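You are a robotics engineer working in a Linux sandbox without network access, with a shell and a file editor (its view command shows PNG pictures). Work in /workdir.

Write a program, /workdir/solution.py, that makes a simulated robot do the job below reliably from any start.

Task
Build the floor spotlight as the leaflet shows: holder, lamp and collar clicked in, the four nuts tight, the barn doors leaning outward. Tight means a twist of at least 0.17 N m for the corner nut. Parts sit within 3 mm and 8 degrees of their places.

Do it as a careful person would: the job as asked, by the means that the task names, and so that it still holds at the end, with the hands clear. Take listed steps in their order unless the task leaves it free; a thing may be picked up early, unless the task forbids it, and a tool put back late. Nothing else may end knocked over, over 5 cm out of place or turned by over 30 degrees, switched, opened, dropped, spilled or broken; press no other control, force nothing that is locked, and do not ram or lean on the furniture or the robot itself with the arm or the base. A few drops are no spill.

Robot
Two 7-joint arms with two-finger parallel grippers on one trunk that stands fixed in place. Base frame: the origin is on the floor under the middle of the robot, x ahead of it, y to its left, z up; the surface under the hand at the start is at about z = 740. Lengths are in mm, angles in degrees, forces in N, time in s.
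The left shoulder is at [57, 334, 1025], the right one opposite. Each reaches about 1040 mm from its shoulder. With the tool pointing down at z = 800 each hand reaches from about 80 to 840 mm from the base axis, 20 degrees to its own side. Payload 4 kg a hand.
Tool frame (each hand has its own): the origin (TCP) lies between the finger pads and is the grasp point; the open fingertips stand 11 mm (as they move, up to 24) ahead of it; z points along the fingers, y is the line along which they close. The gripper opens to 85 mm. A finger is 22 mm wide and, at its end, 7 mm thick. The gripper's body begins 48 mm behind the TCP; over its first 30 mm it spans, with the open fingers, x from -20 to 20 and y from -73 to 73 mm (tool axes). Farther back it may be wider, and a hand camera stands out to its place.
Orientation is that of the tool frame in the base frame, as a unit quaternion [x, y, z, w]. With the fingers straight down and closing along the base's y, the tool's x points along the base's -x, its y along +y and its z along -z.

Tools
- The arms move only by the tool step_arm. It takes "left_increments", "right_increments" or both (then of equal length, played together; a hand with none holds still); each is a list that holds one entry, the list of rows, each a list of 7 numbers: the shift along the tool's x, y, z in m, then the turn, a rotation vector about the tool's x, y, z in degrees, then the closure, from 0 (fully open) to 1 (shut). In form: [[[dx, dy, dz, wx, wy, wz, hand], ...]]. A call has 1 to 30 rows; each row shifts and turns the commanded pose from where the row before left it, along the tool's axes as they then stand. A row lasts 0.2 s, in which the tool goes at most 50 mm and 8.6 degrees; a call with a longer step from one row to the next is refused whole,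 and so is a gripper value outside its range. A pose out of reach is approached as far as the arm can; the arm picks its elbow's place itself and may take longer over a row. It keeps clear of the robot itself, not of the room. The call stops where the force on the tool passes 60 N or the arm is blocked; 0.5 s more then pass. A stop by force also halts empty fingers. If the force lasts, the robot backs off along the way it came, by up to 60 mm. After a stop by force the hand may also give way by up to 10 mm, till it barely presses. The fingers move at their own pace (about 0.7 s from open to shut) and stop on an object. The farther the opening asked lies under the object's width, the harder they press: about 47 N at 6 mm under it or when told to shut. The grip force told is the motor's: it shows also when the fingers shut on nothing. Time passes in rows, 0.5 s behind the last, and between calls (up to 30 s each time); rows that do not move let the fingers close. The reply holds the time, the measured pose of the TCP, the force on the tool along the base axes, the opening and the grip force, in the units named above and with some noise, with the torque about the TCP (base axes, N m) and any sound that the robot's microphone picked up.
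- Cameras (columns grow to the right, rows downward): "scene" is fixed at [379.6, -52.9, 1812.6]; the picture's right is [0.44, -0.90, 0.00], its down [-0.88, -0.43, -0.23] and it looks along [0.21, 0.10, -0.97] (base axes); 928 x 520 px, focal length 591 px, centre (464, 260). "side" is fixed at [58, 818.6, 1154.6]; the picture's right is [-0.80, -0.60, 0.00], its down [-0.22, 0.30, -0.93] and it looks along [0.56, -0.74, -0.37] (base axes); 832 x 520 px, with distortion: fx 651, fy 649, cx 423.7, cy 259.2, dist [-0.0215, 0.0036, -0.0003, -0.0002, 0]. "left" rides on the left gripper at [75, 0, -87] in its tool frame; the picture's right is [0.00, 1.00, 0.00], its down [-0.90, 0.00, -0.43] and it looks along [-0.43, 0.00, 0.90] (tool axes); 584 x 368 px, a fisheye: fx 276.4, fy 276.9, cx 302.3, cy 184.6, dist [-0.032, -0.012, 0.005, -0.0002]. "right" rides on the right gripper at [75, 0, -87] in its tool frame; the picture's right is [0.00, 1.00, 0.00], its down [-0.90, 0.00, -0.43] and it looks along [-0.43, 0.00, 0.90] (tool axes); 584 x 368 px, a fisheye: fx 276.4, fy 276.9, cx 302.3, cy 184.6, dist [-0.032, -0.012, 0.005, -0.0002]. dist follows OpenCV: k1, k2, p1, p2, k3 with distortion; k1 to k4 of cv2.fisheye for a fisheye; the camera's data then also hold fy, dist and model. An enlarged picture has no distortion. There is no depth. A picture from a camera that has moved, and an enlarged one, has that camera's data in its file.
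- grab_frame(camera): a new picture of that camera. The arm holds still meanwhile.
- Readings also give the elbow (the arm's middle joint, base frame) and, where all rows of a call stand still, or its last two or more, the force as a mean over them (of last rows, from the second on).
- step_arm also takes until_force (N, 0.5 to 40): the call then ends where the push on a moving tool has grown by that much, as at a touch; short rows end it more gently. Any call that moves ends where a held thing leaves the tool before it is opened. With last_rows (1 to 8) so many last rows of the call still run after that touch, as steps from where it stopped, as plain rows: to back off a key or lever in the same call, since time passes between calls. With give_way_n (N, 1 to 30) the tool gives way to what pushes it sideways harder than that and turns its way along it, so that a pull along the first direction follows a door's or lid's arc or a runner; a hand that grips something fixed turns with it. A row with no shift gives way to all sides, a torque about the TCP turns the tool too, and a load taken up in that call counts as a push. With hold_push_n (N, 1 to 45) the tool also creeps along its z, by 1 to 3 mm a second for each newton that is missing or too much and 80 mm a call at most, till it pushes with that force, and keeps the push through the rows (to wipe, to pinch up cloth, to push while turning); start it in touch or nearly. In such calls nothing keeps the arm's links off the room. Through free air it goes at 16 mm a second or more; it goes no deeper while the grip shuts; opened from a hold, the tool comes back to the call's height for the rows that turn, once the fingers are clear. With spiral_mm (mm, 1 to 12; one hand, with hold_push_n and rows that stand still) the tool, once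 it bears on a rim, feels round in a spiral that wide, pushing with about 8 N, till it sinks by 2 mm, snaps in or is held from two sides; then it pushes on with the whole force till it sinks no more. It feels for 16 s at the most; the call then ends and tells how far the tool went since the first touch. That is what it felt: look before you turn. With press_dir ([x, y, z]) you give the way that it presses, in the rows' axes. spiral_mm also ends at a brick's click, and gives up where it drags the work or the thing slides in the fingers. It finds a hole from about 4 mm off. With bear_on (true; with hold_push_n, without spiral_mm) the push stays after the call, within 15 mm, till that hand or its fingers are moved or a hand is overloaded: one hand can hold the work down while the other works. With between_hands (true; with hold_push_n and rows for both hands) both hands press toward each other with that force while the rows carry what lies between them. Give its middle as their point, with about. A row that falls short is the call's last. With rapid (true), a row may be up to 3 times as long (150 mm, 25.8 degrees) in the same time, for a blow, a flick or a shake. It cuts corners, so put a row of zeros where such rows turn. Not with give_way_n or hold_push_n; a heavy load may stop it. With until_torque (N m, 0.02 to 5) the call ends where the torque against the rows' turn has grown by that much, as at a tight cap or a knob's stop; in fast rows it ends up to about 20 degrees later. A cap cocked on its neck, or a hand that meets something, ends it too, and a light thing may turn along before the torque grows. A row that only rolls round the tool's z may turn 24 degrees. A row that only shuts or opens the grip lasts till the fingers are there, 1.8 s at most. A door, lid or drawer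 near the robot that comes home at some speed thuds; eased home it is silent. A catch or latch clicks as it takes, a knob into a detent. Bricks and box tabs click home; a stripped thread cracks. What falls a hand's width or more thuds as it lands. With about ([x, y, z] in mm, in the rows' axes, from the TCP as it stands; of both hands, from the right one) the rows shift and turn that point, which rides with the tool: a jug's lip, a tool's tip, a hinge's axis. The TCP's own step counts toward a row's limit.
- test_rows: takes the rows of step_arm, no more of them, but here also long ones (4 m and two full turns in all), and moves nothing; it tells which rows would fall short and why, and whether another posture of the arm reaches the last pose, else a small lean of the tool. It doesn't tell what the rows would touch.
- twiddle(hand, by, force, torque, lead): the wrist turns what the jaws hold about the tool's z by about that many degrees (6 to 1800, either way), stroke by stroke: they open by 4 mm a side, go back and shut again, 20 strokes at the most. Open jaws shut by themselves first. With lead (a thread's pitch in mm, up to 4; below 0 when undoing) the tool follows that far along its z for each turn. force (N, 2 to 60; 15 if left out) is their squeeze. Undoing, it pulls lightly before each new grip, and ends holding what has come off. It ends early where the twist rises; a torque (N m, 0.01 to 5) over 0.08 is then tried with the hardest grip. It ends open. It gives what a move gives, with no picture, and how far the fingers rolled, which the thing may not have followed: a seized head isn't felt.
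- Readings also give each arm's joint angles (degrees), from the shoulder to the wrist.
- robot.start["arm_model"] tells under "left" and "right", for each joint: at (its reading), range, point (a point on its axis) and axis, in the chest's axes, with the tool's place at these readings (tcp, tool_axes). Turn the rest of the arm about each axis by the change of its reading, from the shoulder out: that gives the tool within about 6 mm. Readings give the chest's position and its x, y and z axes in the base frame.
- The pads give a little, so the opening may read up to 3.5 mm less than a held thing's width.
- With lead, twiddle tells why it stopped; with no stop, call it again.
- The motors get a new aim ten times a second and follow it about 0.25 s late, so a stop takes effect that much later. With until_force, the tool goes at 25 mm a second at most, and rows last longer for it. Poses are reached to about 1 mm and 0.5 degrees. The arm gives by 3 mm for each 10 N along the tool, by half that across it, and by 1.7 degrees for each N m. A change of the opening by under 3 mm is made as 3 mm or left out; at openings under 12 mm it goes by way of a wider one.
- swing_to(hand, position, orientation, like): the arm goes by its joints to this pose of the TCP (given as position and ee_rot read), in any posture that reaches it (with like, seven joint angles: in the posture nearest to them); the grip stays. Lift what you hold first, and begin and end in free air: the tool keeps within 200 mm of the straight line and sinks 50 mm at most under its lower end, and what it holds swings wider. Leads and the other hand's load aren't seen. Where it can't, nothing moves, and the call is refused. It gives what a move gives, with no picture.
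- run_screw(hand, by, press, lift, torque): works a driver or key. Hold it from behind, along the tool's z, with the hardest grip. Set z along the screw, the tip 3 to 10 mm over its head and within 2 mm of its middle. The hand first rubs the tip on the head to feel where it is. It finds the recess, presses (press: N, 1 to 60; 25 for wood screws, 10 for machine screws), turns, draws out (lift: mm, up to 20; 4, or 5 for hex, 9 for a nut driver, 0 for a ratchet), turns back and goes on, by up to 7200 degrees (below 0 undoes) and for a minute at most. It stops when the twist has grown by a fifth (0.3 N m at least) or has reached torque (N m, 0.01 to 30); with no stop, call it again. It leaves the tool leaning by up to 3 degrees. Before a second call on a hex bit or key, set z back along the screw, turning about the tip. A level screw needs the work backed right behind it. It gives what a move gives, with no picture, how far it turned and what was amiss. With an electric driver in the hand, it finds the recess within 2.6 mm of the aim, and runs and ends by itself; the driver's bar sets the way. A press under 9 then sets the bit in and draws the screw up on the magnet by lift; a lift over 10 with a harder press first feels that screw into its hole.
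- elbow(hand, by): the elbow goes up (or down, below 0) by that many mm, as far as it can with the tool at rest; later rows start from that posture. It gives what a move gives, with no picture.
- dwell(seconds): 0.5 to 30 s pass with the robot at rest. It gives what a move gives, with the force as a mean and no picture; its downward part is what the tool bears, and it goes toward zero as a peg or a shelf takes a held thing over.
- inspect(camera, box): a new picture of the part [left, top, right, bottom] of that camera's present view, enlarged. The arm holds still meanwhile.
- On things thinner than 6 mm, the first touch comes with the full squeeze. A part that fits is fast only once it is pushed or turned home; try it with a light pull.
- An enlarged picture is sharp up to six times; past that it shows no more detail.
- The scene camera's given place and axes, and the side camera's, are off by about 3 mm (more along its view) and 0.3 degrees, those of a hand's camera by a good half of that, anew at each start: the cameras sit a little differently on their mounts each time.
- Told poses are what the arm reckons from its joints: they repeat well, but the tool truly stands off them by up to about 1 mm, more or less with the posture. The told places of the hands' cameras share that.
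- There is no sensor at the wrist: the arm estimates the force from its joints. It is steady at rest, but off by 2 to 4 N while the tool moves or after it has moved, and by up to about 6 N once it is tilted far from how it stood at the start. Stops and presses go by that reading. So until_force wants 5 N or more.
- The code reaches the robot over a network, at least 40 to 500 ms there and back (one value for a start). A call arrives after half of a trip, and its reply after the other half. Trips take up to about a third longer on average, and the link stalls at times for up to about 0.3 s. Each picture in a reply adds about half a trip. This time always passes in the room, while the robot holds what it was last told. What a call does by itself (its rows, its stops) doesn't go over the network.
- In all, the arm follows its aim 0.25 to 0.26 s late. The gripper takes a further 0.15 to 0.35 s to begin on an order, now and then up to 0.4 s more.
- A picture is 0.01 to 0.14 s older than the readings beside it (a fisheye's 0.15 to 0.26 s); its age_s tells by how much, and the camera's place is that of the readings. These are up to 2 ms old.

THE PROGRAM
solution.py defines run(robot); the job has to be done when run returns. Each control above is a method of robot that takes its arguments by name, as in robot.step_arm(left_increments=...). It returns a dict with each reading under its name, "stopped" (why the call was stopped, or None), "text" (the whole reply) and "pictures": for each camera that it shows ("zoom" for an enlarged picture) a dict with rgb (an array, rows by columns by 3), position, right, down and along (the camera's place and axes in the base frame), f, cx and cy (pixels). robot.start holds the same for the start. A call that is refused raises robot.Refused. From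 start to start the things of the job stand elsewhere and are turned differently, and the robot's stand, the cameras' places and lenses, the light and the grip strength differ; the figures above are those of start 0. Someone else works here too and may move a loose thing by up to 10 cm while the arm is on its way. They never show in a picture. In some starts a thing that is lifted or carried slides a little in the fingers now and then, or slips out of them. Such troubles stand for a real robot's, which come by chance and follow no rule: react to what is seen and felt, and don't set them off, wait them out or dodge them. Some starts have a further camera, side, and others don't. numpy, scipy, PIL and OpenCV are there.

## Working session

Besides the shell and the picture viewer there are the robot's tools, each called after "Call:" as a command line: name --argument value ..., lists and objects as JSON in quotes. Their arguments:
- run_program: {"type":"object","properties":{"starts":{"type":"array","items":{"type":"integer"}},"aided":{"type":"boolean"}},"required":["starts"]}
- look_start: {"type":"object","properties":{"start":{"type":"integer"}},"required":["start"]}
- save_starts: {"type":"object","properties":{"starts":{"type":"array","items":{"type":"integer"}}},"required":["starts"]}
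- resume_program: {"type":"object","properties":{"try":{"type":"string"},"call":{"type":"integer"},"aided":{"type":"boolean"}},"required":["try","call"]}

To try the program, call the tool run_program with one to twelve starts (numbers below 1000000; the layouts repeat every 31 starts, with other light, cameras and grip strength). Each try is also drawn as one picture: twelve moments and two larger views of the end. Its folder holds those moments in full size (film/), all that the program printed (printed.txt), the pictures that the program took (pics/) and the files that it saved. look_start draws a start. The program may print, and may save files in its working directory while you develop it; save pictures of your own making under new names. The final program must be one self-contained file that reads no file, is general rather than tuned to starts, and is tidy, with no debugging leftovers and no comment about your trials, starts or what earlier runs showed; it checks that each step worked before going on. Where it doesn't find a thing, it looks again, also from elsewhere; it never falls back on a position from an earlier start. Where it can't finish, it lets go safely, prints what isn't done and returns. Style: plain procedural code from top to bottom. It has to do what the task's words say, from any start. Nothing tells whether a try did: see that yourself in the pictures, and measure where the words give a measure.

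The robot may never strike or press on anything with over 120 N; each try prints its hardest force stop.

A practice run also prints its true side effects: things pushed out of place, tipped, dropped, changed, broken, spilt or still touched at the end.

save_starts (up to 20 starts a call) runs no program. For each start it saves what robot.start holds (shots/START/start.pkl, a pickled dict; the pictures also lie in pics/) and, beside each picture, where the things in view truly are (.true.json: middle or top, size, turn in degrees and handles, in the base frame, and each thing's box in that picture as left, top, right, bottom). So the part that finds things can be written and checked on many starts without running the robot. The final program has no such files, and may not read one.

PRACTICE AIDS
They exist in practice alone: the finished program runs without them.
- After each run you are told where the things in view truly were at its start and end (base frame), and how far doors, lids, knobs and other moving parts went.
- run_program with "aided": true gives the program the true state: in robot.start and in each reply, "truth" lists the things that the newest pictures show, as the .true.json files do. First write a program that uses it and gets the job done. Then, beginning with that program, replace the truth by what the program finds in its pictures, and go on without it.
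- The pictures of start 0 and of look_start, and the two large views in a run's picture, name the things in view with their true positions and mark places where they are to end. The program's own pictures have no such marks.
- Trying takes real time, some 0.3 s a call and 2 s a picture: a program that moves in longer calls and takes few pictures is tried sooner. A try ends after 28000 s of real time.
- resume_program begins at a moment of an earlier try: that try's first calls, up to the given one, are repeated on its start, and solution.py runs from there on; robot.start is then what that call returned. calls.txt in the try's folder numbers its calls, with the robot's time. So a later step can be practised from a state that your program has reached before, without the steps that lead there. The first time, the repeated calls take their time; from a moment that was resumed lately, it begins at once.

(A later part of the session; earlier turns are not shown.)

Call:
run_program --starts '[0,1,3,5,8,13,16,17,19,21,24,27]' --aided true

```text
start 0: the program ran to its end; ended at 2362 s after 1201 calls; force stops 0; side effects: none; picture: runs/030_start0/film.png
truly, at the start (base frame, mm): spotlight chassis middle [624.0, 108.0, 806.0], turned -72.0 degrees; reflector middle [621.0, 503.0, 755.0], turned 59.0 degrees; spill ring middle [886.0, 372.0, 750.0], turned 56.0 degrees; louvred panel middle [473.0, 249.0, 786.0], turned -77.0 degrees; plain panel middle [514.0, 259.0, 786.0], turned -77.0 degrees; louvred panel middle [555.0, 269.0, 786.0], turned -77.0 degrees; plain panel middle [596.0, 278.0, 786.0], turned -77.0 degrees; lens mount middle [743.0, -72.0, 755.0], turned -77.0 degrees; stepped lens middle [799.0, 79.0, 749.0], turned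 167.0 degrees; amber filter middle [658.0, -283.0, 752.0], turned -155.0 degrees; barn door leaf middle [437.0, 162.0, 744.0], turned -72.0 degrees; barn door leaf middle [733.0, 290.0, 744.0], turned 31.0 degrees; barn door leaf middle [499.0, 63.0, 744.0], turned -175.0 degrees; barn door leaf middle [493.0, 487.0, 744.0], turned 9.0 degrees; lamp holder middle [421.0, 254.0, 752.0], turned -21.0 degrees; lamp capsule middle [747.0, 174.0, 747.0], turned 23.0 degrees
truly, at the end (base frame, mm): spotlight chassis middle [623.0, 108.0, 806.0], turned -73.0 degrees; reflector middle [624.0, 107.0, 789.0], turned 2.0 degrees; spill ring middle [624.0, 107.0, 808.0], turned 103.0 degrees; louvred panel middle [580.0, 94.0, 814.0], turned -73.0 degrees; plain panel middle [610.0, 150.0, 814.0], turned 17.0 degrees; louvred panel middle [666.0, 121.0, 814.0], turned -73.0 degrees; plain panel middle [637.0, 64.0, 814.0], turned 17.0 degrees; lens mount middle [624.0, 108.0, 861.0], turned -73.0 degrees; stepped lens middle [624.0, 109.0, 870.0], turned 123.0 degrees; amber filter middle [623.0, 108.0, 892.0], turned -73.0 degrees; barn door leaf middle [637.0, 65.0, 901.0], turned -163.0 degrees; barn door leaf middle [580.0, 95.0, 901.0], turned 107.0 degrees; barn door leaf middle [667.0, 122.0, 901.0], turned -73.0 degrees; barn door leaf middle [610.0, 152.0, 901.0], turned 17.0 degrees; lamp holder middle [623.0, 108.0, 786.0], turned -110.0 degrees; lamp capsule middle [623.0, 108.0, 809.0], turned 7.0 degrees
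The spotlight is built.
calls 1201 sim 2362 real 3709 cpu 102 steps 20

start 1: the program ran to its end; ended at 2142 s after 1319 calls; force stops 0; side effects: none; picture: runs/030_start1/film.png
truly, at the start (base frame, mm): spotlight chassis middle [539.0, -51.0, 806.0], turned -112.0 degrees; reflector middle [709.0, 243.0, 755.0], turned 104.0 degrees; spill ring middle [868.0, 90.0, 750.0], turned 41.0 degrees; louvred panel middle [527.0, 113.0, 786.0], turned -103.0 degrees; plain panel middle [568.0, 103.0, 786.0], turned -103.0 degrees; louvred panel middle [609.0, 93.0, 786.0], turned -103.0 degrees; plain panel middle [650.0, 84.0, 786.0], turned -103.0 degrees; lens mount middle [637.0, -296.0, 755.0], turned -104.0 degrees; stepped lens middle [673.0, -421.0, 749.0], turned -148.0 degrees; amber filter middle [512.0, -380.0, 752.0], turned 143.0 degrees; barn door leaf middle [551.0, 340.0, 744.0], turned -140.0 degrees; barn door leaf middle [753.0, 380.0, 744.0], turned 49.0 degrees; barn door leaf middle [842.0, 239.0, 744.0], turned 171.0 degrees; barn door leaf middle [727.0, 44.0, 742.0], turned 27.0 degrees; lamp holder middle [677.0, -64.0, 752.0], turned 13.0 degrees; lamp capsule middle [532.0, 182.0, 747.0], turned -75.0 degrees
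truly, at the end (base frame, mm): spotlight chassis middle [541.0, -55.0, 806.0], turned -115.0 degrees; reflector middle [541.0, -54.0, 789.0], turned -56.0 degrees; spill ring middle [541.0, -54.0, 808.0], turned -63.0 degrees; louvred panel middle [500.0, -37.0, 814.0], turned -115.0 degrees; plain panel middle [522.0, -97.0, 814.0], turned -25.0 degrees; louvred panel middle [582.0, -74.0, 814.0], turned -115.0 degrees; plain panel middle [561.0, -14.0, 814.0], turned -25.0 degrees; lens mount middle [542.0, -56.0, 861.0], turned 155.0 degrees; stepped lens middle [542.0, -56.0, 870.0], turned -99.0 degrees; amber filter middle [542.0, -56.0, 892.0], turned -114.0 degrees; barn door leaf middle [560.0, -14.0, 901.0], turned -24.0 degrees; barn door leaf middle [583.0, -75.0, 901.0], turned -114.0 degrees; barn door leaf middle [500.0, -37.0, 901.0], turned 66.0 degrees; barn door leaf middle [523.0, -98.0, 901.0], turned 156.0 degrees; lamp holder middle [541.0, -55.0, 786.0], turned 84.0 degrees; lamp capsule middle [541.0, -55.0, 809.0], turned 171.0 degrees
lens: the lens is not where it was
filter: the arm was stopped on its way
filter: the filter is not where it was
leaf: the leaf could not be gripped
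leaf: the leaf could not be gripped
leaf: the leaf could not be gripped
leaf: there is no way to take a leaf to its seat
The spotlight is built.
calls 1319 sim 2142 real 3417 cpu 136 steps 20

start 3: the program ran to its end; ended at 2292 s after 1331 calls; force stops 0; side effects: none; picture: runs/030_start3/film.png
truly, at the start (base frame, mm): spotlight chassis middle [520.0, 362.0, 806.0], turned -50.0 degrees; reflector middle [571.0, 571.0, 755.0], turned 69.0 degrees; spill ring middle [460.0, 754.0, 750.0], turned 172.0 degrees; louvred panel middle [371.0, 544.0, 786.0], turned -59.0 degrees; plain panel middle [407.0, 565.0, 786.0], turned -59.0 degrees; louvred panel middle [443.0, 587.0, 786.0], turned -59.0 degrees; plain panel middle [480.0, 608.0, 786.0], turned -59.0 degrees; lens mount middle [765.0, 341.0, 755.0], turned 36.0 degrees; stepped lens middle [684.0, 67.0, 749.0], turned 102.0 degrees; amber filter middle [708.0, 195.0, 752.0], turned -13.0 degrees; barn door leaf middle [431.0, 479.0, 744.0], turned 26.0 degrees; barn door leaf middle [287.0, 570.0, 744.0], turned -42.0 degrees; barn door leaf middle [559.0, 796.0, 744.0], turned -30.0 degrees; barn door leaf middle [328.0, 796.0, 744.0], turned -18.0 degrees; lamp holder middle [577.0, 892.0, 752.0], turned 127.0 degrees; lamp capsule middle [394.0, 660.0, 752.0], turned -66.0 degrees
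truly, at the end (base frame, mm): spotlight chassis middle [521.0, 362.0, 806.0], turned -51.0 degrees; reflector middle [520.0, 362.0, 789.0], turned 32.0 degrees; spill ring middle [521.0, 363.0, 808.0], turned -148.0 degrees; louvred panel middle [485.0, 334.0, 814.0], turned -51.0 degrees; plain panel middle [494.0, 397.0, 814.0], turned 39.0 degrees; louvred panel middle [556.0, 390.0, 814.0], turned -51.0 degrees; plain panel middle [550.0, 327.0, 814.0], turned 39.0 degrees; lens mount middle [522.0, 362.0, 861.0], turned 39.0 degrees; stepped lens middle [521.0, 363.0, 870.0], turned 38.0 degrees; amber filter middle [522.0, 362.0, 892.0], turned -52.0 degrees; barn door leaf middle [486.0, 334.0, 901.0], turned 128.0 degrees; barn door leaf middle [550.0, 326.0, 901.0], turned -142.0 degrees; barn door leaf middle [558.0, 390.0, 901.0], turned -52.0 degrees; barn door leaf middle [493.0, 398.0, 901.0], turned 38.0 degrees; lamp holder middle [521.0, 362.0, 786.0], turned 119.0 degrees; lamp capsule middle [521.0, 362.0, 809.0], turned -102.0 degrees
lamp: there is no way to take a lamp to its seat
nut: the nut could not be gripped
leaf: there is no way to take a leaf to its seat
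leaf: the leaf could not be gripped
leaf: the leaf could not be gripped
leaf: the leaf could not be gripped
leaf: the leaf could not be gripped
The spotlight is built.
calls 1331 sim 2292 real 3563 cpu 185 steps 20

start 5: the program ran to its end; ended at 2153 s after 1112 calls; force stops 0; side effects: sp door2 is still touched; picture: runs/030_start5/film.png
truly, at the start (base frame, mm): spotlight chassis middle [709.0, 21.0, 806.0], turned -82.0 degrees; reflector middle [777.0, 330.0, 755.0], turned -168.0 degrees; spill ring middle [1016.0, 340.0, 750.0], turned -137.0 degrees; louvred panel middle [584.0, 202.0, 786.0], turned -90.0 degrees; plain panel middle [626.0, 202.0, 786.0], turned -90.0 degrees; louvred panel middle [668.0, 201.0, 786.0], turned -90.0 degrees; plain panel middle [710.0, 201.0, 786.0], turned -90.0 degrees; lens mount middle [785.0, -265.0, 751.0], turned 106.0 degrees; stepped lens middle [677.0, -148.0, 749.0], turned 177.0 degrees; amber filter middle [585.0, -120.0, 752.0], turned 180.0 degrees; barn door leaf middle [599.0, 363.0, 752.0], turned 103.0 degrees; barn door leaf middle [532.0, 235.0, 747.0], turned 97.0 degrees; barn door leaf middle [755.0, 474.0, 744.0], turned 1.0 degrees; barn door leaf middle [708.0, 369.0, 743.0], turned -72.0 degrees; lamp holder middle [884.0, 141.0, 752.0], turned 9.0 degrees; lamp capsule middle [633.0, 438.0, 747.0], turned 155.0 degrees
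truly, at the end (base frame, mm): spotlight chassis middle [709.0, 22.0, 806.0], turned -82.0 degrees; reflector middle [709.0, 22.0, 789.0], turned -162.0 degrees; spill ring middle [710.0, 21.0, 808.0], turned -162.0 degrees; louvred panel middle [753.0, 28.0, 814.0], turned 98.0 degrees; plain panel middle [715.0, -24.0, 814.0], turned 8.0 degrees; louvred panel middle [664.0, 15.0, 814.0], turned -82.0 degrees; plain panel middle [702.0, 66.0, 814.0], turned 8.0 degrees; lens mount middle [710.0, 22.0, 861.0], turned 98.0 degrees; stepped lens middle [709.0, 22.0, 870.0], turned -160.0 degrees; amber filter middle [709.0, 22.0, 892.0], turned -82.0 degrees; barn door leaf middle [599.0, 363.0, 752.0], turned 103.0 degrees; barn door leaf middle [755.0, 28.0, 901.0], turned -82.0 degrees; barn door leaf middle [624.0, -15.0, 950.0], turned 3.0 degrees; barn door leaf middle [708.0, 369.0, 743.0], turned -72.0 degrees; lamp holder middle [709.0, 22.0, 786.0], turned 33.0 degrees; lamp capsule middle [709.0, 22.0, 809.0], turned 18.0 degrees
nut: the nut is not where it was
leaf: it found no way there; nothing moved
leaf: it found no way there; nothing moved
calls 1109 sim 2153 real 3363 cpu 112 steps 17

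start 8: the program ran to its end; ended at 321 s after 177 calls; force stops 0; side effects: none; picture: runs/030_start8/film.png
truly, at the start (base frame, mm): spotlight chassis middle [702.0, 119.0, 806.0], turned -161.0 degrees; reflector middle [688.0, 491.0, 755.0], turned -43.0 degrees; spill ring middle [867.0, 322.0, 750.0], turned 66.0 degrees; louvred panel middle [508.0, 253.0, 786.0], turned -86.0 degrees; plain panel middle [549.0, 256.0, 786.0], turned -86.0 degrees; louvred panel middle [591.0, 259.0, 786.0], turned -86.0 degrees; plain panel middle [633.0, 262.0, 786.0], turned -86.0 degrees; lens mount middle [715.0, -129.0, 755.0], turned -170.0 degrees; stepped lens middle [493.0, 65.0, 749.0], turned -14.0 degrees; amber filter middle [548.0, -37.0, 752.0], turned -59.0 degrees; barn door leaf middle [543.0, 439.0, 744.0], turned 13.0 degrees; barn door leaf middle [478.0, 154.0, 744.0], turned -78.0 degrees; barn door leaf middle [584.0, 514.0, 744.0], turned -162.0 degrees; barn door leaf middle [697.0, 376.0, 744.0], turned 123.0 degrees; lamp holder middle [565.0, 138.0, 752.0], turned 130.0 degrees; lamp capsule middle [581.0, 391.0, 753.0], turned 5.0 degrees
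truly, at the end (base frame, mm): spotlight chassis middle [702.0, 119.0, 806.0], turned -161.0 degrees; reflector middle [702.0, 119.0, 789.0], turned -26.0 degrees; spill ring middle [867.0, 322.0, 750.0], turned 66.0 degrees; louvred panel middle [508.0, 253.0, 786.0], turned -86.0 degrees; plain panel middle [549.0, 256.0, 786.0], turned -86.0 degrees; louvred panel middle [591.0, 259.0, 786.0], turned -86.0 degrees; plain panel middle [633.0, 262.0, 786.0], turned -86.0 degrees; lens mount middle [715.0, -129.0, 755.0], turned -170.0 degrees; stepped lens middle [493.0, 65.0, 749.0], turned -14.0 degrees; amber filter middle [548.0, -37.0, 752.0], turned -59.0 degrees; barn door leaf middle [508.0, 486.0, 744.0], turned 13.0 degrees; barn door leaf middle [478.0, 154.0, 744.0], turned -78.0 degrees; barn door leaf middle [584.0, 514.0, 744.0], turned -162.0 degrees; barn door leaf middle [697.0, 376.0, 744.0], turned 123.0 degrees; lamp holder middle [702.0, 119.0, 786.0], turned 179.0 degrees; lamp capsule middle [582.0, 384.0, 753.0], turned 4.0 degrees
lamp: there is no way to take a lamp to its seat
lamp: the lamp could not be gripped
lamp: there is no way to take a lamp to its seat
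lamp: there is no way to take a lamp to its seat
lamp: there is no way to take a lamp to its seat
lamp: there is no way to take a lamp to its seat
calls 177 sim 321 real 528 cpu 100 steps 2

start 13: the program ran to its end; ended at 943 s after 596 calls; force stops 0; side effects: none; picture: runs/030_start13/film.png
truly, at the start (base frame, mm): spotlight chassis middle [591.0, 249.0, 806.0], turned 91.0 degrees; reflector middle [613.0, 532.0, 755.0], turned -83.0 degrees; spill ring middle [764.0, 445.0, 750.0], turned -85.0 degrees; louvred panel middle [478.0, 411.0, 786.0], turned -77.0 degrees; plain panel middle [519.0, 420.0, 786.0], turned -77.0 degrees; louvred panel middle [560.0, 429.0, 786.0], turned -77.0 degrees; plain panel middle [601.0, 438.0, 786.0], turned -77.0 degrees; lens mount middle [813.0, 197.0, 747.0], turned 13.0 degrees; stepped lens middle [539.0, 74.0, 749.0], turned 159.0 degrees; amber filter middle [728.0, -21.0, 752.0], turned -39.0 degrees; barn door leaf middle [452.0, 706.0, 744.0], turned 50.0 degrees; barn door leaf middle [404.0, 441.0, 744.0], turned 101.0 degrees; barn door leaf middle [734.0, 628.0, 744.0], turned -94.0 degrees; barn door leaf middle [610.0, 711.0, 744.0], turned 117.0 degrees; lamp holder middle [383.0, 572.0, 752.0], turned 120.0 degrees; lamp capsule middle [464.0, 618.0, 747.0], turned 142.0 degrees
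truly, at the end (base frame, mm): spotlight chassis middle [591.0, 249.0, 806.0], turned 91.0 degrees; reflector middle [591.0, 249.0, 789.0], turned 157.0 degrees; spill ring middle [590.0, 249.0, 808.0], turned -71.0 degrees; louvred panel middle [545.0, 249.0, 814.0], turned -89.0 degrees; plain panel middle [592.0, 203.0, 814.0], turned -179.0 degrees; louvred panel middle [636.0, 250.0, 814.0], turned -89.0 degrees; plain panel middle [595.0, 438.0, 774.0], turned -77.0 degrees; lens mount middle [813.0, 197.0, 747.0], turned 13.0 degrees; stepped lens middle [539.0, 74.0, 749.0], turned 159.0 degrees; amber filter middle [728.0, -21.0, 752.0], turned -39.0 degrees; barn door leaf middle [452.0, 706.0, 744.0], turned 50.0 degrees; barn door leaf middle [404.0, 441.0, 744.0], turned 101.0 degrees; barn door leaf middle [734.0, 628.0, 744.0], turned -94.0 degrees; barn door leaf middle [610.0, 711.0, 744.0], turned 117.0 degrees; lamp holder middle [591.0, 249.0, 786.0], turned 75.0 degrees; lamp capsule middle [591.0, 249.0, 809.0], turned 127.0 degrees
lamp: the lamp could not be gripped
plain panel: the plain panel has slipped
plain panel: the plain panel is not where it was
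plain panel: the plain panel is not where it was
plain panel: the plain panel is not where it was
plain panel: the plain panel is not where it was
plain panel: the plain panel will not go in
plain panel: the plain panel will not go in
plain panel: the plain panel will not go in
calls 596 sim 943 real 1389 cpu 107 steps 7

start 16: the program ran to its end; ended at 2350 s after 1277 calls; force stops 0; side effects: none; picture: runs/030_start16/film.png
truly, at the start (base frame, mm): spotlight chassis middle [440.0, 472.0, 806.0], turned -51.0 degrees; reflector middle [210.0, 499.0, 755.0], turned -47.0 degrees; spill ring middle [149.0, 791.0, 750.0], turned -59.0 degrees; louvred panel middle [239.0, 547.0, 786.0], turned -51.0 degrees; plain panel middle [271.0, 574.0, 786.0], turned -51.0 degrees; louvred panel middle [304.0, 600.0, 786.0], turned -51.0 degrees; plain panel middle [337.0, 627.0, 786.0], turned -51.0 degrees; lens mount middle [802.0, 299.0, 747.0], turned 76.0 degrees; stepped lens middle [367.0, 333.0, 749.0], turned -108.0 degrees; amber filter middle [528.0, 350.0, 752.0], turned -54.0 degrees; barn door leaf middle [72.0, 709.0, 744.0], turned 54.0 degrees; barn door leaf middle [296.0, 459.0, 744.0], turned -47.0 degrees; barn door leaf middle [343.0, 901.0, 744.0], turned -103.0 degrees; barn door leaf middle [480.0, 628.0, 744.0], turned -6.0 degrees; lamp holder middle [300.0, 697.0, 752.0], turned -89.0 degrees; lamp capsule middle [381.0, 679.0, 747.0], turned 5.0 degrees
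truly, at the end (base frame, mm): spotlight chassis middle [424.0, 475.0, 806.0], turned -59.0 degrees; reflector middle [424.0, 475.0, 789.0], turned 28.0 degrees; spill ring middle [424.0, 474.0, 808.0], turned -121.0 degrees; louvred panel middle [384.0, 452.0, 814.0], turned 121.0 degrees; plain panel middle [447.0, 436.0, 814.0], turned -149.0 degrees; louvred panel middle [462.0, 498.0, 814.0], turned 121.0 degrees; plain panel middle [401.0, 513.0, 814.0], turned -149.0 degrees; lens mount middle [424.0, 476.0, 861.0], turned 31.0 degrees; stepped lens middle [424.0, 475.0, 870.0], turned -31.0 degrees; amber filter middle [424.0, 475.0, 892.0], turned -58.0 degrees; barn door leaf middle [72.0, 709.0, 744.0], turned 54.0 degrees; barn door leaf middle [296.0, 459.0, 744.0], turned -47.0 degrees; barn door leaf middle [463.0, 500.0, 901.0], turned -59.0 degrees; barn door leaf middle [401.0, 515.0, 901.0], turned 31.0 degrees; lamp holder middle [424.0, 475.0, 786.0], turned 166.0 degrees; lamp capsule middle [424.0, 475.0, 809.0], turned 78.0 degrees
ring: the ring is not where it was
nut: the nut is not tight
leaf: the leaf is not where it was
leaf: there is no way to take a leaf to its seat
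leaf: there is no way to take a leaf to its seat
leaf: there is no way to take a leaf to its seat
leaf: there is no way to take a leaf to its seat
leaf: there is no way to take a leaf to its seat
leaf: there is no way to take a leaf to its seat
calls 1277 sim 2350 real 3892 cpu 258 steps 18

start 17: the program ran to its end; ended at 2264 s after 1317 calls; force stops 0; side effects: none; picture: runs/030_start17/film.png
truly, at the start (base frame, mm): spotlight chassis middle [629.0, 180.0, 806.0], turned -78.0 degrees; reflector middle [621.0, 463.0, 755.0], turned 85.0 degrees; spill ring middle [619.0, 601.0, 750.0], turned -119.0 degrees; louvred panel middle [451.0, 297.0, 786.0], turned -77.0 degrees; plain panel middle [492.0, 307.0, 786.0], turned -77.0 degrees; louvred panel middle [533.0, 316.0, 786.0], turned -77.0 degrees; plain panel middle [574.0, 326.0, 786.0], turned -77.0 degrees; lens mount middle [667.0, -13.0, 753.0], turned 9.0 degrees; stepped lens middle [524.0, -62.0, 749.0], turned -96.0 degrees; amber filter middle [803.0, -159.0, 752.0], turned -22.0 degrees; barn door leaf middle [386.0, 313.0, 746.0], turned 25.0 degrees; barn door leaf middle [363.0, 533.0, 744.0], turned -113.0 degrees; barn door leaf middle [469.0, 424.0, 774.0], turned 103.0 degrees; barn door leaf middle [774.0, 505.0, 744.0], turned -151.0 degrees; lamp holder middle [739.0, 326.0, 752.0], turned -137.0 degrees; lamp capsule middle [744.0, 223.0, 747.0], turned 142.0 degrees
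truly, at the end (base frame, mm): spotlight chassis middle [629.0, 181.0, 806.0], turned -78.0 degrees; reflector middle [628.0, 180.0, 789.0], turned 23.0 degrees; spill ring middle [628.0, 180.0, 808.0], turned 177.0 degrees; louvred panel middle [672.0, 190.0, 814.0], turned -78.0 degrees; plain panel middle [619.0, 225.0, 814.0], turned 12.0 degrees; louvred panel middle [584.0, 172.0, 814.0], turned -78.0 degrees; plain panel middle [639.0, 136.0, 814.0], turned 12.0 degrees; lens mount middle [629.0, 181.0, 861.0], turned -78.0 degrees; stepped lens middle [629.0, 180.0, 870.0], turned 107.0 degrees; amber filter middle [629.0, 181.0, 892.0], turned -78.0 degrees; barn door leaf middle [674.0, 190.0, 901.0], turned -78.0 degrees; barn door leaf middle [620.0, 226.0, 901.0], turned 12.0 degrees; barn door leaf middle [639.0, 136.0, 901.0], turned -168.0 degrees; barn door leaf middle [585.0, 171.0, 901.0], turned 102.0 degrees; lamp holder middle [629.0, 181.0, 786.0], turned 172.0 degrees; lamp capsule middle [629.0, 181.0, 809.0], turned 31.0 degrees
lens: the arm was stopped on its way
lens: the lens is not where it was
leaf: the leaf is not where it was
leaf: the leaf could not be gripped
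leaf: the leaf is not where it was
The spotlight is built.
calls 1317 sim 2264 real 3722 cpu 253 steps 20

start 19: the program ran to its end; ended at 1099 s after 562 calls; force stops 0; side effects: none; picture: runs/030_start19/film.png
truly, at the start (base frame, mm): spotlight chassis middle [685.0, -76.0, 806.0], turned -91.0 degrees; reflector middle [737.0, 227.0, 755.0], turned -65.0 degrees; spill ring middle [628.0, 299.0, 750.0], turned 6.0 degrees; louvred panel middle [579.0, 117.0, 786.0], turned -91.0 degrees; plain panel middle [621.0, 116.0, 786.0], turned -91.0 degrees; louvred panel middle [663.0, 116.0, 786.0], turned -91.0 degrees; plain panel middle [705.0, 115.0, 786.0], turned -91.0 degrees; lens mount middle [701.0, -273.0, 754.0], turned 105.0 degrees; stepped lens middle [537.0, -191.0, 749.0], turned -112.0 degrees; amber filter middle [548.0, -455.0, 752.0], turned -118.0 degrees; barn door leaf middle [829.0, 201.0, 744.0], turned -124.0 degrees; barn door leaf middle [555.0, 7.0, 744.0], turned -20.0 degrees; barn door leaf middle [752.0, 317.0, 744.0], turned 28.0 degrees; barn door leaf middle [517.0, 162.0, 746.0], turned 121.0 degrees; lamp holder middle [813.0, -8.0, 752.0], turned 16.0 degrees; lamp capsule middle [940.0, 175.0, 747.0], turned -39.0 degrees
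truly, at the end (base frame, mm): spotlight chassis middle [685.0, -76.0, 806.0], turned -91.0 degrees; reflector middle [685.0, -76.0, 789.0], turned -97.0 degrees; spill ring middle [685.0, -76.0, 808.0], turned -75.0 degrees; louvred panel middle [730.0, -76.0, 814.0], turned -91.0 degrees; plain panel middle [622.0, 122.0, 786.0], turned -91.0 degrees; louvred panel middle [640.0, -76.0, 814.0], turned -91.0 degrees; plain panel middle [686.0, -31.0, 814.0], turned -1.0 degrees; lens mount middle [701.0, -273.0, 754.0], turned 105.0 degrees; stepped lens middle [537.0, -191.0, 749.0], turned -112.0 degrees; amber filter middle [548.0, -455.0, 752.0], turned -118.0 degrees; barn door leaf middle [829.0, 201.0, 744.0], turned -124.0 degrees; barn door leaf middle [555.0, 7.0, 744.0], turned -20.0 degrees; barn door leaf middle [752.0, 317.0, 744.0], turned 28.0 degrees; barn door leaf middle [517.0, 162.0, 746.0], turned 121.0 degrees; lamp holder middle [685.0, -76.0, 786.0], turned 165.0 degrees; lamp capsule middle [685.0, -76.0, 809.0], turned -163.0 degrees
plain panel: the plain panel is not where it was
plain panel: the plain panel is not where it was
plain panel: the plain panel is not where it was
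plain panel: the plain panel is not where it was
plain panel: the plain panel sits badly in the hand
plain panel: there is no way to take a plain panel to its seat
plain panel: the plain panel is not where it was
calls 562 sim 1098 real 1496 cpu 104 steps 7

start 21: the program ran to its end; ended at 1930 s after 1150 calls; force stops 0; side effects: none; picture: runs/030_start21/film.png
truly, at the start (base frame, mm): spotlight chassis middle [698.0, -89.0, 806.0], turned 179.0 degrees; reflector middle [634.0, 402.0, 755.0], turned -145.0 degrees; spill ring middle [672.0, 219.0, 750.0], turned 92.0 degrees; louvred panel middle [501.0, 95.0, 786.0], turned -92.0 degrees; plain panel middle [542.0, 93.0, 786.0], turned -92.0 degrees; louvred panel middle [584.0, 91.0, 786.0], turned -92.0 degrees; plain panel middle [626.0, 89.0, 786.0], turned -92.0 degrees; lens mount middle [724.0, -313.0, 753.0], turned 71.0 degrees; stepped lens middle [435.0, -280.0, 749.0], turned -25.0 degrees; amber filter middle [552.0, -125.0, 752.0], turned -171.0 degrees; barn door leaf middle [444.0, 119.0, 744.0], turned -8.0 degrees; barn door leaf middle [780.0, 130.0, 751.0], turned -155.0 degrees; barn door leaf middle [515.0, -16.0, 744.0], turned 81.0 degrees; barn door leaf middle [525.0, 336.0, 744.0], turned 81.0 degrees; lamp holder middle [877.0, 308.0, 752.0], turned 71.0 degrees; lamp capsule middle [817.0, 222.0, 747.0], turned -153.0 degrees
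truly, at the end (base frame, mm): spotlight chassis middle [700.0, -165.0, 806.0], turned -170.0 degrees; reflector middle [700.0, -166.0, 789.0], turned -71.0 degrees; spill ring middle [700.0, -166.0, 808.0], turned 139.0 degrees; louvred panel middle [692.0, -120.0, 814.0], turned -170.0 degrees; plain panel middle [655.0, -172.0, 814.0], turned -80.0 degrees; louvred panel middle [708.0, -209.0, 814.0], turned -170.0 degrees; plain panel middle [744.0, -157.0, 814.0], turned -80.0 degrees; lens mount middle [700.0, -165.0, 861.0], turned 10.0 degrees; stepped lens middle [705.0, -289.0, 750.0], turned -56.0 degrees; amber filter middle [699.0, -164.0, 880.0], turned -170.0 degrees; barn door leaf middle [444.0, 119.0, 744.0], turned -8.0 degrees; barn door leaf middle [780.0, 130.0, 751.0], turned -155.0 degrees; barn door leaf middle [515.0, -16.0, 744.0], turned 81.0 degrees; barn door leaf middle [525.0, 336.0, 744.0], turned 81.0 degrees; lamp holder middle [700.0, -165.0, 786.0], turned 85.0 degrees; lamp capsule middle [700.0, -165.0, 809.0], turned 106.0 degrees
filter: the chassis is not where it was
filter: the filter is not in its seat
filter: there is no way to take a filter to its seat
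filter: the filter is not where it was
filter: no filter is to be seen
calls 1150 sim 1930 real 3061 cpu 91 steps 15

start 24: the program ran to its end; ended at 2526 s after 1415 calls; force stops 0; side effects: sp gel on the floor; picture: runs/030_start24/film.png
truly, at the start (base frame, mm): spotlight chassis middle [669.0, -45.0, 806.0], turned -100.0 degrees; reflector middle [559.0, 335.0, 755.0], turned 162.0 degrees; spill ring middle [755.0, 260.0, 750.0], turned -96.0 degrees; louvred panel middle [572.0, 130.0, 786.0], turned -99.0 degrees; plain panel middle [613.0, 124.0, 786.0], turned -99.0 degrees; louvred panel middle [655.0, 117.0, 786.0], turned -99.0 degrees; plain panel middle [696.0, 111.0, 786.0], turned -99.0 degrees; lens mount middle [687.0, -267.0, 755.0], turned -22.0 degrees; stepped lens middle [506.0, -23.0, 749.0], turned 93.0 degrees; amber filter middle [547.0, -484.0, 752.0], turned -100.0 degrees; barn door leaf middle [663.0, 294.0, 744.0], turned -139.0 degrees; barn door leaf middle [810.0, -44.0, 744.0], turned 16.0 degrees; barn door leaf middle [944.0, 257.0, 744.0], turned 175.0 degrees; barn door leaf middle [837.0, 366.0, 744.0], turned -72.0 degrees; lamp holder middle [735.0, 372.0, 752.0], turned -50.0 degrees; lamp capsule middle [511.0, 54.0, 747.0], turned 99.0 degrees
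truly, at the end (base frame, mm): spotlight chassis middle [669.0, -45.0, 806.0], turned -99.0 degrees; reflector middle [669.0, -45.0, 789.0], turned 78.0 degrees; spill ring middle [669.0, -45.0, 808.0], turned -165.0 degrees; louvred panel middle [713.0, -53.0, 814.0], turned -99.0 degrees; plain panel middle [661.0, -89.0, 814.0], turned 171.0 degrees; louvred panel middle [625.0, -38.0, 814.0], turned -100.0 degrees; plain panel middle [675.0, -1.0, 814.0], turned -10.0 degrees; lens mount middle [669.0, -45.0, 861.0], turned 81.0 degrees; stepped lens middle [667.0, -50.0, 875.0], turned 17.0 degrees; amber filter middle [183.0, 54.0, 49.0], turned -58.0 degrees; barn door leaf middle [663.0, 294.0, 744.0], turned -139.0 degrees; barn door leaf middle [598.0, -282.0, 742.0], turned 51.0 degrees; barn door leaf middle [944.0, 257.0, 744.0], turned 175.0 degrees; barn door leaf middle [708.0, -65.0, 907.0], turned -110.0 degrees; lamp holder middle [669.0, -45.0, 786.0], turned -150.0 degrees; lamp capsule middle [669.0, -45.0, 809.0], turned -137.0 degrees
nut: the nut will not go in
leaf: the leaf will not go in
leaf: the leaf will not go in
leaf: the leaf will not go in
leaf: the leaf will not go in
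leaf: the leaf will not go in
leaf: the leaf will not go in
calls 1415 sim 2526 real 4603 cpu 111 steps 17

start 27: the program ran to its end; ended at 2491 s after 1320 calls; force stops 0; side effects: none; picture: runs/030_start27/film.png
truly, at the start (base frame, mm): spotlight chassis middle [493.0, 207.0, 806.0], turned 113.0 degrees; reflector middle [318.0, 373.0, 755.0], turned -168.0 degrees; spill ring middle [341.0, 611.0, 750.0], turned -48.0 degrees; louvred panel middle [382.0, 340.0, 786.0], turned -76.0 degrees; plain panel middle [423.0, 350.0, 786.0], turned -76.0 degrees; louvred panel middle [464.0, 360.0, 786.0], turned -76.0 degrees; plain panel middle [504.0, 369.0, 786.0], turned -76.0 degrees; lens mount middle [643.0, 35.0, 755.0], turned -77.0 degrees; stepped lens middle [733.0, -89.0, 749.0], turned 58.0 degrees; amber filter middle [571.0, -220.0, 752.0], turned 5.0 degrees; barn door leaf middle [533.0, 447.0, 744.0], turned -138.0 degrees; barn door leaf middle [669.0, 539.0, 744.0], turned -36.0 degrees; barn door leaf middle [437.0, 652.0, 744.0], turned -95.0 degrees; barn door leaf middle [484.0, 524.0, 751.0], turned -103.0 degrees; lamp holder middle [325.0, 504.0, 752.0], turned 10.0 degrees; lamp capsule middle [609.0, 287.0, 747.0], turned 153.0 degrees
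truly, at the end (base frame, mm): spotlight chassis middle [492.0, 209.0, 806.0], turned 113.0 degrees; reflector middle [493.0, 208.0, 789.0], turned 110.0 degrees; spill ring middle [493.0, 208.0, 808.0], turned -26.0 degrees; louvred panel middle [533.0, 227.0, 814.0], turned -67.0 degrees; plain panel middle [475.0, 250.0, 814.0], turned 23.0 degrees; louvred panel middle [451.0, 191.0, 814.0], turned -67.0 degrees; plain panel middle [510.0, 167.0, 814.0], turned 23.0 degrees; lens mount middle [493.0, 208.0, 861.0], turned -67.0 degrees; stepped lens middle [494.0, 208.0, 870.0], turned 5.0 degrees; amber filter middle [493.0, 209.0, 892.0], turned 112.0 degrees; barn door leaf middle [536.0, 226.0, 901.0], turned -67.0 degrees; barn door leaf middle [451.0, 190.0, 901.0], turned 113.0 degrees; barn door leaf middle [511.0, 166.0, 901.0], turned -157.0 degrees; barn door leaf middle [475.0, 250.0, 901.0], turned 23.0 degrees; lamp holder middle [492.0, 209.0, 786.0], turned -165.0 degrees; lamp capsule middle [492.0, 209.0, 809.0], turned 57.0 degrees
lens: the arm was stopped on its way
lens: the lens is not where it was
leaf: the leaf could not be gripped
leaf: the leaf could not be gripped
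The spotlight is built.
calls 1320 sim 2491 real 3792 cpu 142 steps 20
```

```bash
cd /workdir
cat tmp/g1.out | cut -c1-230; grep -n "heard\|!!" runs/030_start21/log.txt | sed -e 's/  */ /g' | cut -c1-230
```

```text
0 lamp:lH0/w13/g16/c8 ring:lR30/w56/g7/c6 leaf:lH8/w30/g25/c8 leaf:lH8/w30/g15/c8 leaf:rH8/w30/g6/c9 leaf:lH8/w30/g16/c8 23
1 lamp:rD60/w15/g2/c8 ring:lR30/w56/g22/c6 leaf:lH8/w30/g25/c8 leaf:lH0/w30/g16/c8 leaf:lH20/w30/g18/c10 leaf:lH20/w68/g25/c16 33
2 lamp:lH17/w13/g25/c8 leaf:lH8/w30/g10/c8 leaf:lH0/w30/g4/c8 leaf:lH7/w30/g2/c9 leaf:lH20/w30/g3/c11 87
3 lamp:lR4/w19/g3/c13 leaf:lH8/w30/g25/c15 leaf:lH0/w30/g25/c15 leaf:lH8/w30/g12/c8 leaf:lH20/w30/g2/c10 32
4 lamp:lH8/w13/g8/c9 leaf:lH8/w30/g25/c8 leaf:lH0/w30/g25/c8 leaf:rH8/w30/g4/c9 leaf:lH0/w59/g3/c20 25
5 hold:lR30/w24/g25/c6 lamp:lH8/w13/g25/c8 ring:lR60/w56/g25/c8 leaf:rH8/w30/g25/c10 leaf:lH0/w30/g25/c9 leaf:lH1/w61/g7/c11 leaf:lH28/w68/g3/c19 22
6 lamp:lR0/w15/g25/c8 leaf:lH8/w30/g24/c8 leaf:lH20/w30/g4/c9 leaf:lH20/w30/g7/c10 leaf:lH20/w30/g25/c12 23
7 lamp:lD58/w16/g15/c7 leaf:lH8/w30/g25/c8 leaf:lH8/w30/g24/c9 leaf:lH0/w30/g25/c8 leaf:lH18/w30/g25/c8 30
8 lamp:lR25/w43/g3/c11 leaf:lH8/w30/g17/c8 leaf:rH0/w30/g9/c9 leaf:lH8/w30/g10/c9 leaf:lH8/w30/g25/c8 25
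9 lamp:lR8/w15/g8/c9 leaf:lH8/w30/g25/c8 leaf:lH20/w30/g15/c9 leaf:lD25/w68/g2/c11 leaf:lD44/w68/g2/c13 47
10 lamp:lR15/w43/g20/c9 leaf:lH8/w30/g25/c8 leaf:rH0/w30/g22/c9 leaf:lH20/w30/g25/c10 leaf:lH35/w67/g8/c15 47
11 lamp:lH0/w13/g13/c8 leaf:lH8/w30/g25/c8 leaf:lH0/w30/g23/c9 leaf:lH8/w30/g25/c8 leaf:lH0/w59/g23/c20 49
12 lamp:rR0/w15/g18/c9 filt:rR8/w58/g25/c5 leaf:lH8/w30/g25/c8 leaf:lH0/w30/g21/c9 leaf:rH4/w30/g24/c9 leaf:lH25/w30/g2/c10 30
13 lamp:lR0/w15/g15/c9 leaf:lH8/w30/g25/c8 leaf:lH8/w30/g25/c8 leaf:lH0/w30/g24/c10 leaf:lH20/w31/g25/c18 42
14 lamp:lR7/w43/g11/c10 leaf:lH8/w30/g22/c8 leaf:lH8/w30/g4/c8 leaf:lH10/w30/g5/c9 leaf:lH20/w30/g25/c11 33
15 lamp:lR35/w40/g3/c12 leaf:lH8/w30/g24/c8 leaf:lH0/w30/g25/c8 leaf:rH8/w30/g25/c9 leaf:lH0/w30/g25/c8 27
16 lamp:lR17/w15/g6/c9 ring:rH37/w56/g25/c9 leaf:lH8/w30/g25/c15 leaf:lH2/w30/g25/c15 leaf:lH0/w30/g12/c9 leaf:lH35/w64/g2/c26 28
17 lamp:lR0/w43/g12/c9 leaf:rH7/w30/g15/c9 leaf:lH8/w30/g25/c8 leaf:lH20/w30/g25/c10 23
18 hold:lR30/w24/g16/c6 lamp:lH17/w13/g11/c8 ring:lR45/w56/g25/c7 leaf:lH8/w30/g25/c8 leaf:lH8/w30/g25/c8 leaf:lH0/w30/g9/c9 leaf:rH20/w30/g5/c11 27
19 hold:lR30/w24/g8/c6 lamp:lR35/w44/g25/c10 leaf:lH8/w30/g25/c8 leaf:lH8/w30/g21/c8 leaf:rH8/w30/g15/c12 leaf:lH20/w31/g3/c12 26
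20 lamp:rD58/w16/g14/c8 leaf:lH8/w30/g25/c8 leaf:lH8/w30/g14/c8 leaf:rH11/w30/g8/c9 leaf:lH8/w61/g3/c11 24
21 hold:lR30/w24/g25/c6 lamp:lH17/w13/g25/c8 leaf:lH8/w30/g25/c8 leaf:lH8/w30/g20/c11 leaf:rH8/w30/g5/c9 leaf:lD46/w68/g1/c22 28
22 lamp:rH8/w13/g25/c8 filt:rD8/w4/g1/c5 leaf:lH8/w30/g25/c8 leaf:lH17/w30/g5/c10 leaf:rH35/w31/g1/c17 leaf:rH25/w75/g2/c18 32
23 refl:lD17/w56/g23/c6 lamp:lR5/w43/g8/c9 leaf:lH0/w30/g25/c8 leaf:rH8/w30/g25/c8 leaf:lH35/w30/g25/c9 leaf:lH21/w61/g14/c12 24
24 lamp:lD60/w15/g10/c6 leaf:lH48/w30/g2/c10 leaf:lH20/w30/g25/c10 leaf:lH0/w62/g6/c19 leaf:lH58/w59/g25/c19 27
25 lamp:lR35/w15/g8/c11 leaf:lH8/w30/g25/c8 leaf:lH16/w30/g24/c8 leaf:lH48/w30/g6/c10 leaf:rH20/w30/g25/c11 29
26 lamp:lH8/w13/g25/c8 leaf:lH8/w30/g25/c8 leaf:rH13/w30/g10/c8 leaf:lH7/w30/g14/c9 leaf:lD58/w68/g25/c20 25
27 lamp:lH17/w13/g18/c9 leaf:lH8/w30/g25/c8 leaf:lH8/w30/g25/c8 leaf:lH20/w30/g3/c16 leaf:lH9/w30/g13/c12 26
28 lamp:lR2/w43/g12/c9 leaf:lH8/w30/g25/c8 leaf:lH8/w30/g25/c8 leaf:lH8/w30/g25/c9 leaf:lH8/w30/g23/c8 24
29 lamp:rD60/w15/g7/c6 leaf:lH8/w30/g19/c8 leaf:lH8/w30/g25/c9 leaf:lH8/w30/g9/c8 leaf:lH35/w30/g25/c9 24
30 lamp:lD58/w16/g25/c7 leaf:rH0/w30/g13/c8 leaf:lH0/w30/g25/c8 leaf:lH0/w30/g5/c9 leaf:lH20/w30/g25/c12 30
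76: #81 t138 step_arm {'hold_push_n': 24.0} [698.5 -89.9 821.6] F [-7.9 -2.8 21.7] w 0.0 heard: snap
220: #190 t309 step_arm {'hold_push_n': 30.0} [697.9 -88.3 853.3] F [-2.7 0.0 32.4] w 0.0 heard: snap
859: #898 t1546 step_arm {'hold_push_n': 18.0} [698.7 -89.5 901.1] F [-4.0 -0.4 14.7] w 54.7 heard: snap
866: #905 t1574 swing_to {'hand': 'left', 'position': [514.1040109221017, -104.28699830800433, 875.8962109315547], 'like': [50.764563478783295, 45.42103669307693, 0.0, 72.6966939118346, 17.871331860090702, 54.28324375494065, -69.2
899: !! put_home the chassis is not where it was
957: !! check_seat the filter is not in its seat
958: !! put_home the filter is not in its seat
976: !! make_sure the filter is not where it was
1047: !! seek no filter is to be seen
```

```bash
cd /workdir && sed -n '846,872p' runs/030_start21/log.txt | sed -e 's/  */ /g' -e "s/'like'.*'orientation'[^]]*]//" -e 's/ o0.*_/ /'| cut -c1-330; grep -c swing_to runs/030_start*/log.txt | tr '\n' ' '; echo; grep -h "travel" runs/030_start*/log.txt | awk '{for(i=1;i<=NF;i++) if($i=="lack" && $(i+1)>100) print}' | wc -l; for s in 0 1 3 5 8 13 16 17 19 21 24 27; do grep -H "travel" runs/030_start$s/log.txt | awk '{for(i=1;i<=NF;i++) if($i=="lack" && $(i+1)>300) print}' | sed -e 's/  */ /g' -e 's/runs.030_//' -e 's/.log.txt//' | cut -c1-140; done | head -20
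```

```text
STEP 14 collar #885
 > click_in #885 t1528 real2614
 travel right [697.3 -89.5 927.5] ways 2 lack 0 err [-0.2 0.0 0.9] [0.1 -0.2 0.1] q3 -43 5s
 locate mount 0.69 at [698.1 -89.7 861.2] moved [0.8 -0.1 0.3] [0.0 -0.0 -0.2] 194.jpg 0.1s
 truth off [-0.1 0.7 -0.2] tilt 0 mine 0 yaw -1.0 mine -1
 locate collar 0.81 at [698.1 -89.8 876.1] moved [-0.1 -0.2 0.6] [-0.1 0.0 0.3] 195.jpg 0.1s
 line right err [0.4 -0.4 -0.2] [0.1 -0.2 0.3]
 line right err [-0.2 0.8 -0.6] [-0.0 0.2 -0.2]
 line right err [0.4 -0.7 0.5] [-0.0 0.0 -0.2]
 #895 t1541 step_arm {'until_force': 6} [698.2 -89.8 907.8] F [-0.6 0.6 1.6] w 56.5 stopped in row 5 (right hand): the force on the tool changed by as much as was asked; the commanded pose now lies on the row's line, as far along as the tool got
 line right err [0.1 0.0 8.0] [0.1 -0.2 -0.2]
 #896 t1542 step_arm {'hold_push_n': 12.0} [698.4 -89.6 907.3] F [-1.4 0.2 11.8] w 57.2 
 #897 t1545 step_arm {'hold_push_n': 12.0} [696.2 -89.3 905.4] F [-4.4 0.4 9.7] w 53.6 
 #898 t1546 step_arm {'hold_push_n': 18.0} [698.7 -89.5 901.1] F [-4.0 -0.4 14.7] w 54.7 heard: snap
 line right err [0.5 -0.6 -11.4] [-0.2 -0.1 0.0]
 line right err [-0.2 -0.4 -0.5] [-0.0 -0.0 0.0]
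STEP 14 collar #900
STEP 15 filter #900
 plan 2.5 first:left lean17 w4 gap21 gc0.8 last:left lean17 w4 gap6 gc0.8 0.3s
 travel right [197.0 -706.0 960.0] ways 1 lack 0 err [-0.7 1.0 0.4] [-0.3 -0.1 -0.2] q3 -16 6s
 #905 t1574 swing_to {'hand': 'left', 'position': [514.1040109221017, -104.28699830800433, 875.8962109315547], } [514.6 -104.7 876.1] F [-1.7 -1.9 -2.3] w 70.6 heard: thud
 travel left [514.1 -104.3 875.9] ways 1 lack 0 err [0.5 -0.4 0.2] [-0.1 0.1 -0.1] q3 1 16s
 > refine #905 t1574 real2698
 locate filter 0.80 at [551.0 -126.6 751.4] moved [-2.8 -2.2 -0.6] [0.1 0.0 -0.0] 196.jpg 0.1s
 truth off [1.0 1.6 0.6] tilt 0 mine 0 yaw -171.0 mine -171
STEP 15 filter #907
 plan -0.5 first:left lean17 w4 gap20 gc0.8 last:left lean17 w4 gap6 gc0.8 0.3s
runs/030_start0/log.txt:0 runs/030_start1/log.txt:0 runs/030_start13/log.txt:0 runs/030_start16/log.txt:0 runs/030_start17/log.txt:0 runs/030_start19/log.txt:0 runs/030_start21/log.txt:1 runs/030_start24/log.txt:5 runs/030_start27/log.txt:1 runs/030_start3/log.txt:0 runs/030_start5/log.txt:3 runs/030_start8/log.txt:0 
0
```

```bash
cd /workdir && for s in 27 5 24; do echo == $s; grep -v "^     line\|truth off" runs/030_start$s/log.txt | grep -B4 -A1 "swing_to" | sed -E -e 's/  */ /g' -e "s/'orientation'[^]]*]//" -e 's/([0-9])\.[0-9]{3,}/\1/g' -e 's/ o[0-9]*_/ /'| cut -c1-220 | head -24; done; grep swing_to runs/030_start21/log.txt | sed -E 's/([0-9]\.[0-9]{2})[0-9]+/\1/g'
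```

```text
== 27
 locate louvred panel 0.85 at [452.7 189.4 813.3] moved [0.7 0.3 -0.1] [-0.9 -0.7 -0.7] 074.jpg 0.0s
STEP 4 louvred panel #313
STEP 5 louvred panel #313
 plan 2.1 first:left lean8 w3 gap15 gc0.7 last:left lean8 w3 gap14 gc0.7 0.4s
 #316 t574 swing_to {'hand': 'right', 'position': [197.0, -706.0, 960.0], 'like': [-69, 17, 0.0, 102, -0.0, 60, -0], } [197.4 -705.9 959.7] F [1.3 -0.6 0.3] w 85.1 
 travel right [197.0 -706.0 960.0] ways 1 lack 0 err [0.4 0.1 -0.3] [0.0 -0.2 -0.0] q3 0 23s
== 5
 travel left [197.0 706.0 960.0] ways 1 lack 0 err [-0.2 0.0 -0.2] [-0.0 0.3 0.0] q3 41 5s
STEP 17 leaf #1104
 plan 0.0 last:right lean38 w3 gap16 gc0.5 0.0s
 > put_home #1104 t2140 real3346
 !! REFUSED swing_to it found no way there; nothing moved
 > recover #1105 t2145 real3353
STEP 17 leaf #1106
 plan 0.0 last:right lean38 w3 gap16 gc0.5 0.0s
 > put_home #1106 t2148 real3356
 !! REFUSED swing_to it found no way there; nothing moved
 > recover #1107 t2149 real3358
STEP 17 leaf #1108
 plan 0.0 last:right lean38 w3 gap16 gc0.5 0.0s
 > put_home #1108 t2152 real3361
 !! REFUSED swing_to it found no way there; nothing moved
== 24
 locate louvred panel 0.79 at [623.9 -36.6 812.5] moved [-0.4 0.1 -1.0] [0.2 -0.2 -0.1] 074.jpg 0.1s
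STEP 5 louvred panel #265
STEP 6 plain panel #265
 plan 1.8 first:left lean8 w3 gap25 gc0.7 last:left lean8 w3 gap14 gc0.7 1.3s
 #268 t462 swing_to {'hand': 'right', 'position': [197.0, -706.0, 960.0], 'like': [-69, 17, 0.0, 102, -0.0, 60, -0], } [196.9 -705.8 960.0] F [2.3 -0.3 2.1] w 85.2 
 travel right [197.0 -706.0 960.0] ways 1 lack 0 err [-0.1 0.2 0.0] [0.3 -0.0 -0.0] q3 0 21s
--
 locate nut 0.87 at [629.4 11.2 875.7] moved [0.3 -0.7 -0.7] [0.2 -0.0 0.0] 152.jpg 0.0s
STEP 11 nut #665
 > tighten #665 t1181 real1981
 travel right [197.0 -706.0 960.0] ways 1 lack 0 err [-0.3 -0.9 0.6] [0.1 -0.1 -0.0] q3 5 7s
 #671 t1206 swing_to {'hand': 'left', 'position': [628, 11, 922], 'like': [29, 53, 0.0, 43, 0.0, 82, -139], } [628.4 11.8 922.9] F [0.4 2.1 0.5] w 29.2 
 travel left [628.8 11.7 922.7] ways 1 lack 0 err [-0.4 0.1 0.2] [-0.1 0.1 0.0] q3 1 15s
--
 > call_witness #1075 t1948 real3240
 travel left [557.5 202.4 971.5] ways 1 lack 0 err [0.5 1.0 -1.0] [0.1 -0.1 0.2] q3 -0 8s
 locate mount 0.77 at [669.8 -46.5 860.4] moved [0.8 -0.7 0.3] [-0.1 -0.0 -0.1] 224.jpg 0.1s
 locate collar 0.23 at [671.5 -47.5 875.1] moved [1.7 -0.9 0.3] [0.0 0.0 1.0] 225.jpg 0.1s
 #1085 t1983 swing_to {'hand': 'left', 'position': [675, 234, 971], 'like': [-18, 66, 0.0, 56, -71, 99, 80], } [675.8 234.1 971.7] F [-1.0 -1.0 3.0] w 84.8 
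 travel left [675.7 234.0 971.5] ways 2 lack 0 err [0.1 0.1 0.2] [0.0 -0.3 -0.0] q3 0 23s
--
 > call_witness #1124 t2040 real3488
 travel left [559.0 201.4 970.8] ways 1 lack 0 err [0.0 0.1 -0.4] [0.0 -0.0 -0.2] q3 -60 8s
 locate mount 0.77 at [670.3 -46.8 860.6] moved [0.5 -0.4 0.3] [-0.1 -0.1 0.0] 229.jpg 0.1s
   #905 t1574 swing_to {'hand': 'left', 'position': [514.10, -104.28, 875.89], 'like': [50.76, 45.42, 0.0, 72.69, 17.87, 54.28, -69.25], 'orientation': [0.98, 0.07, 0.14, -0.00]} [514.6 -104.7 876.1] F [-1.7 -1.9 -2.3] w 70.6 heard: thud
```

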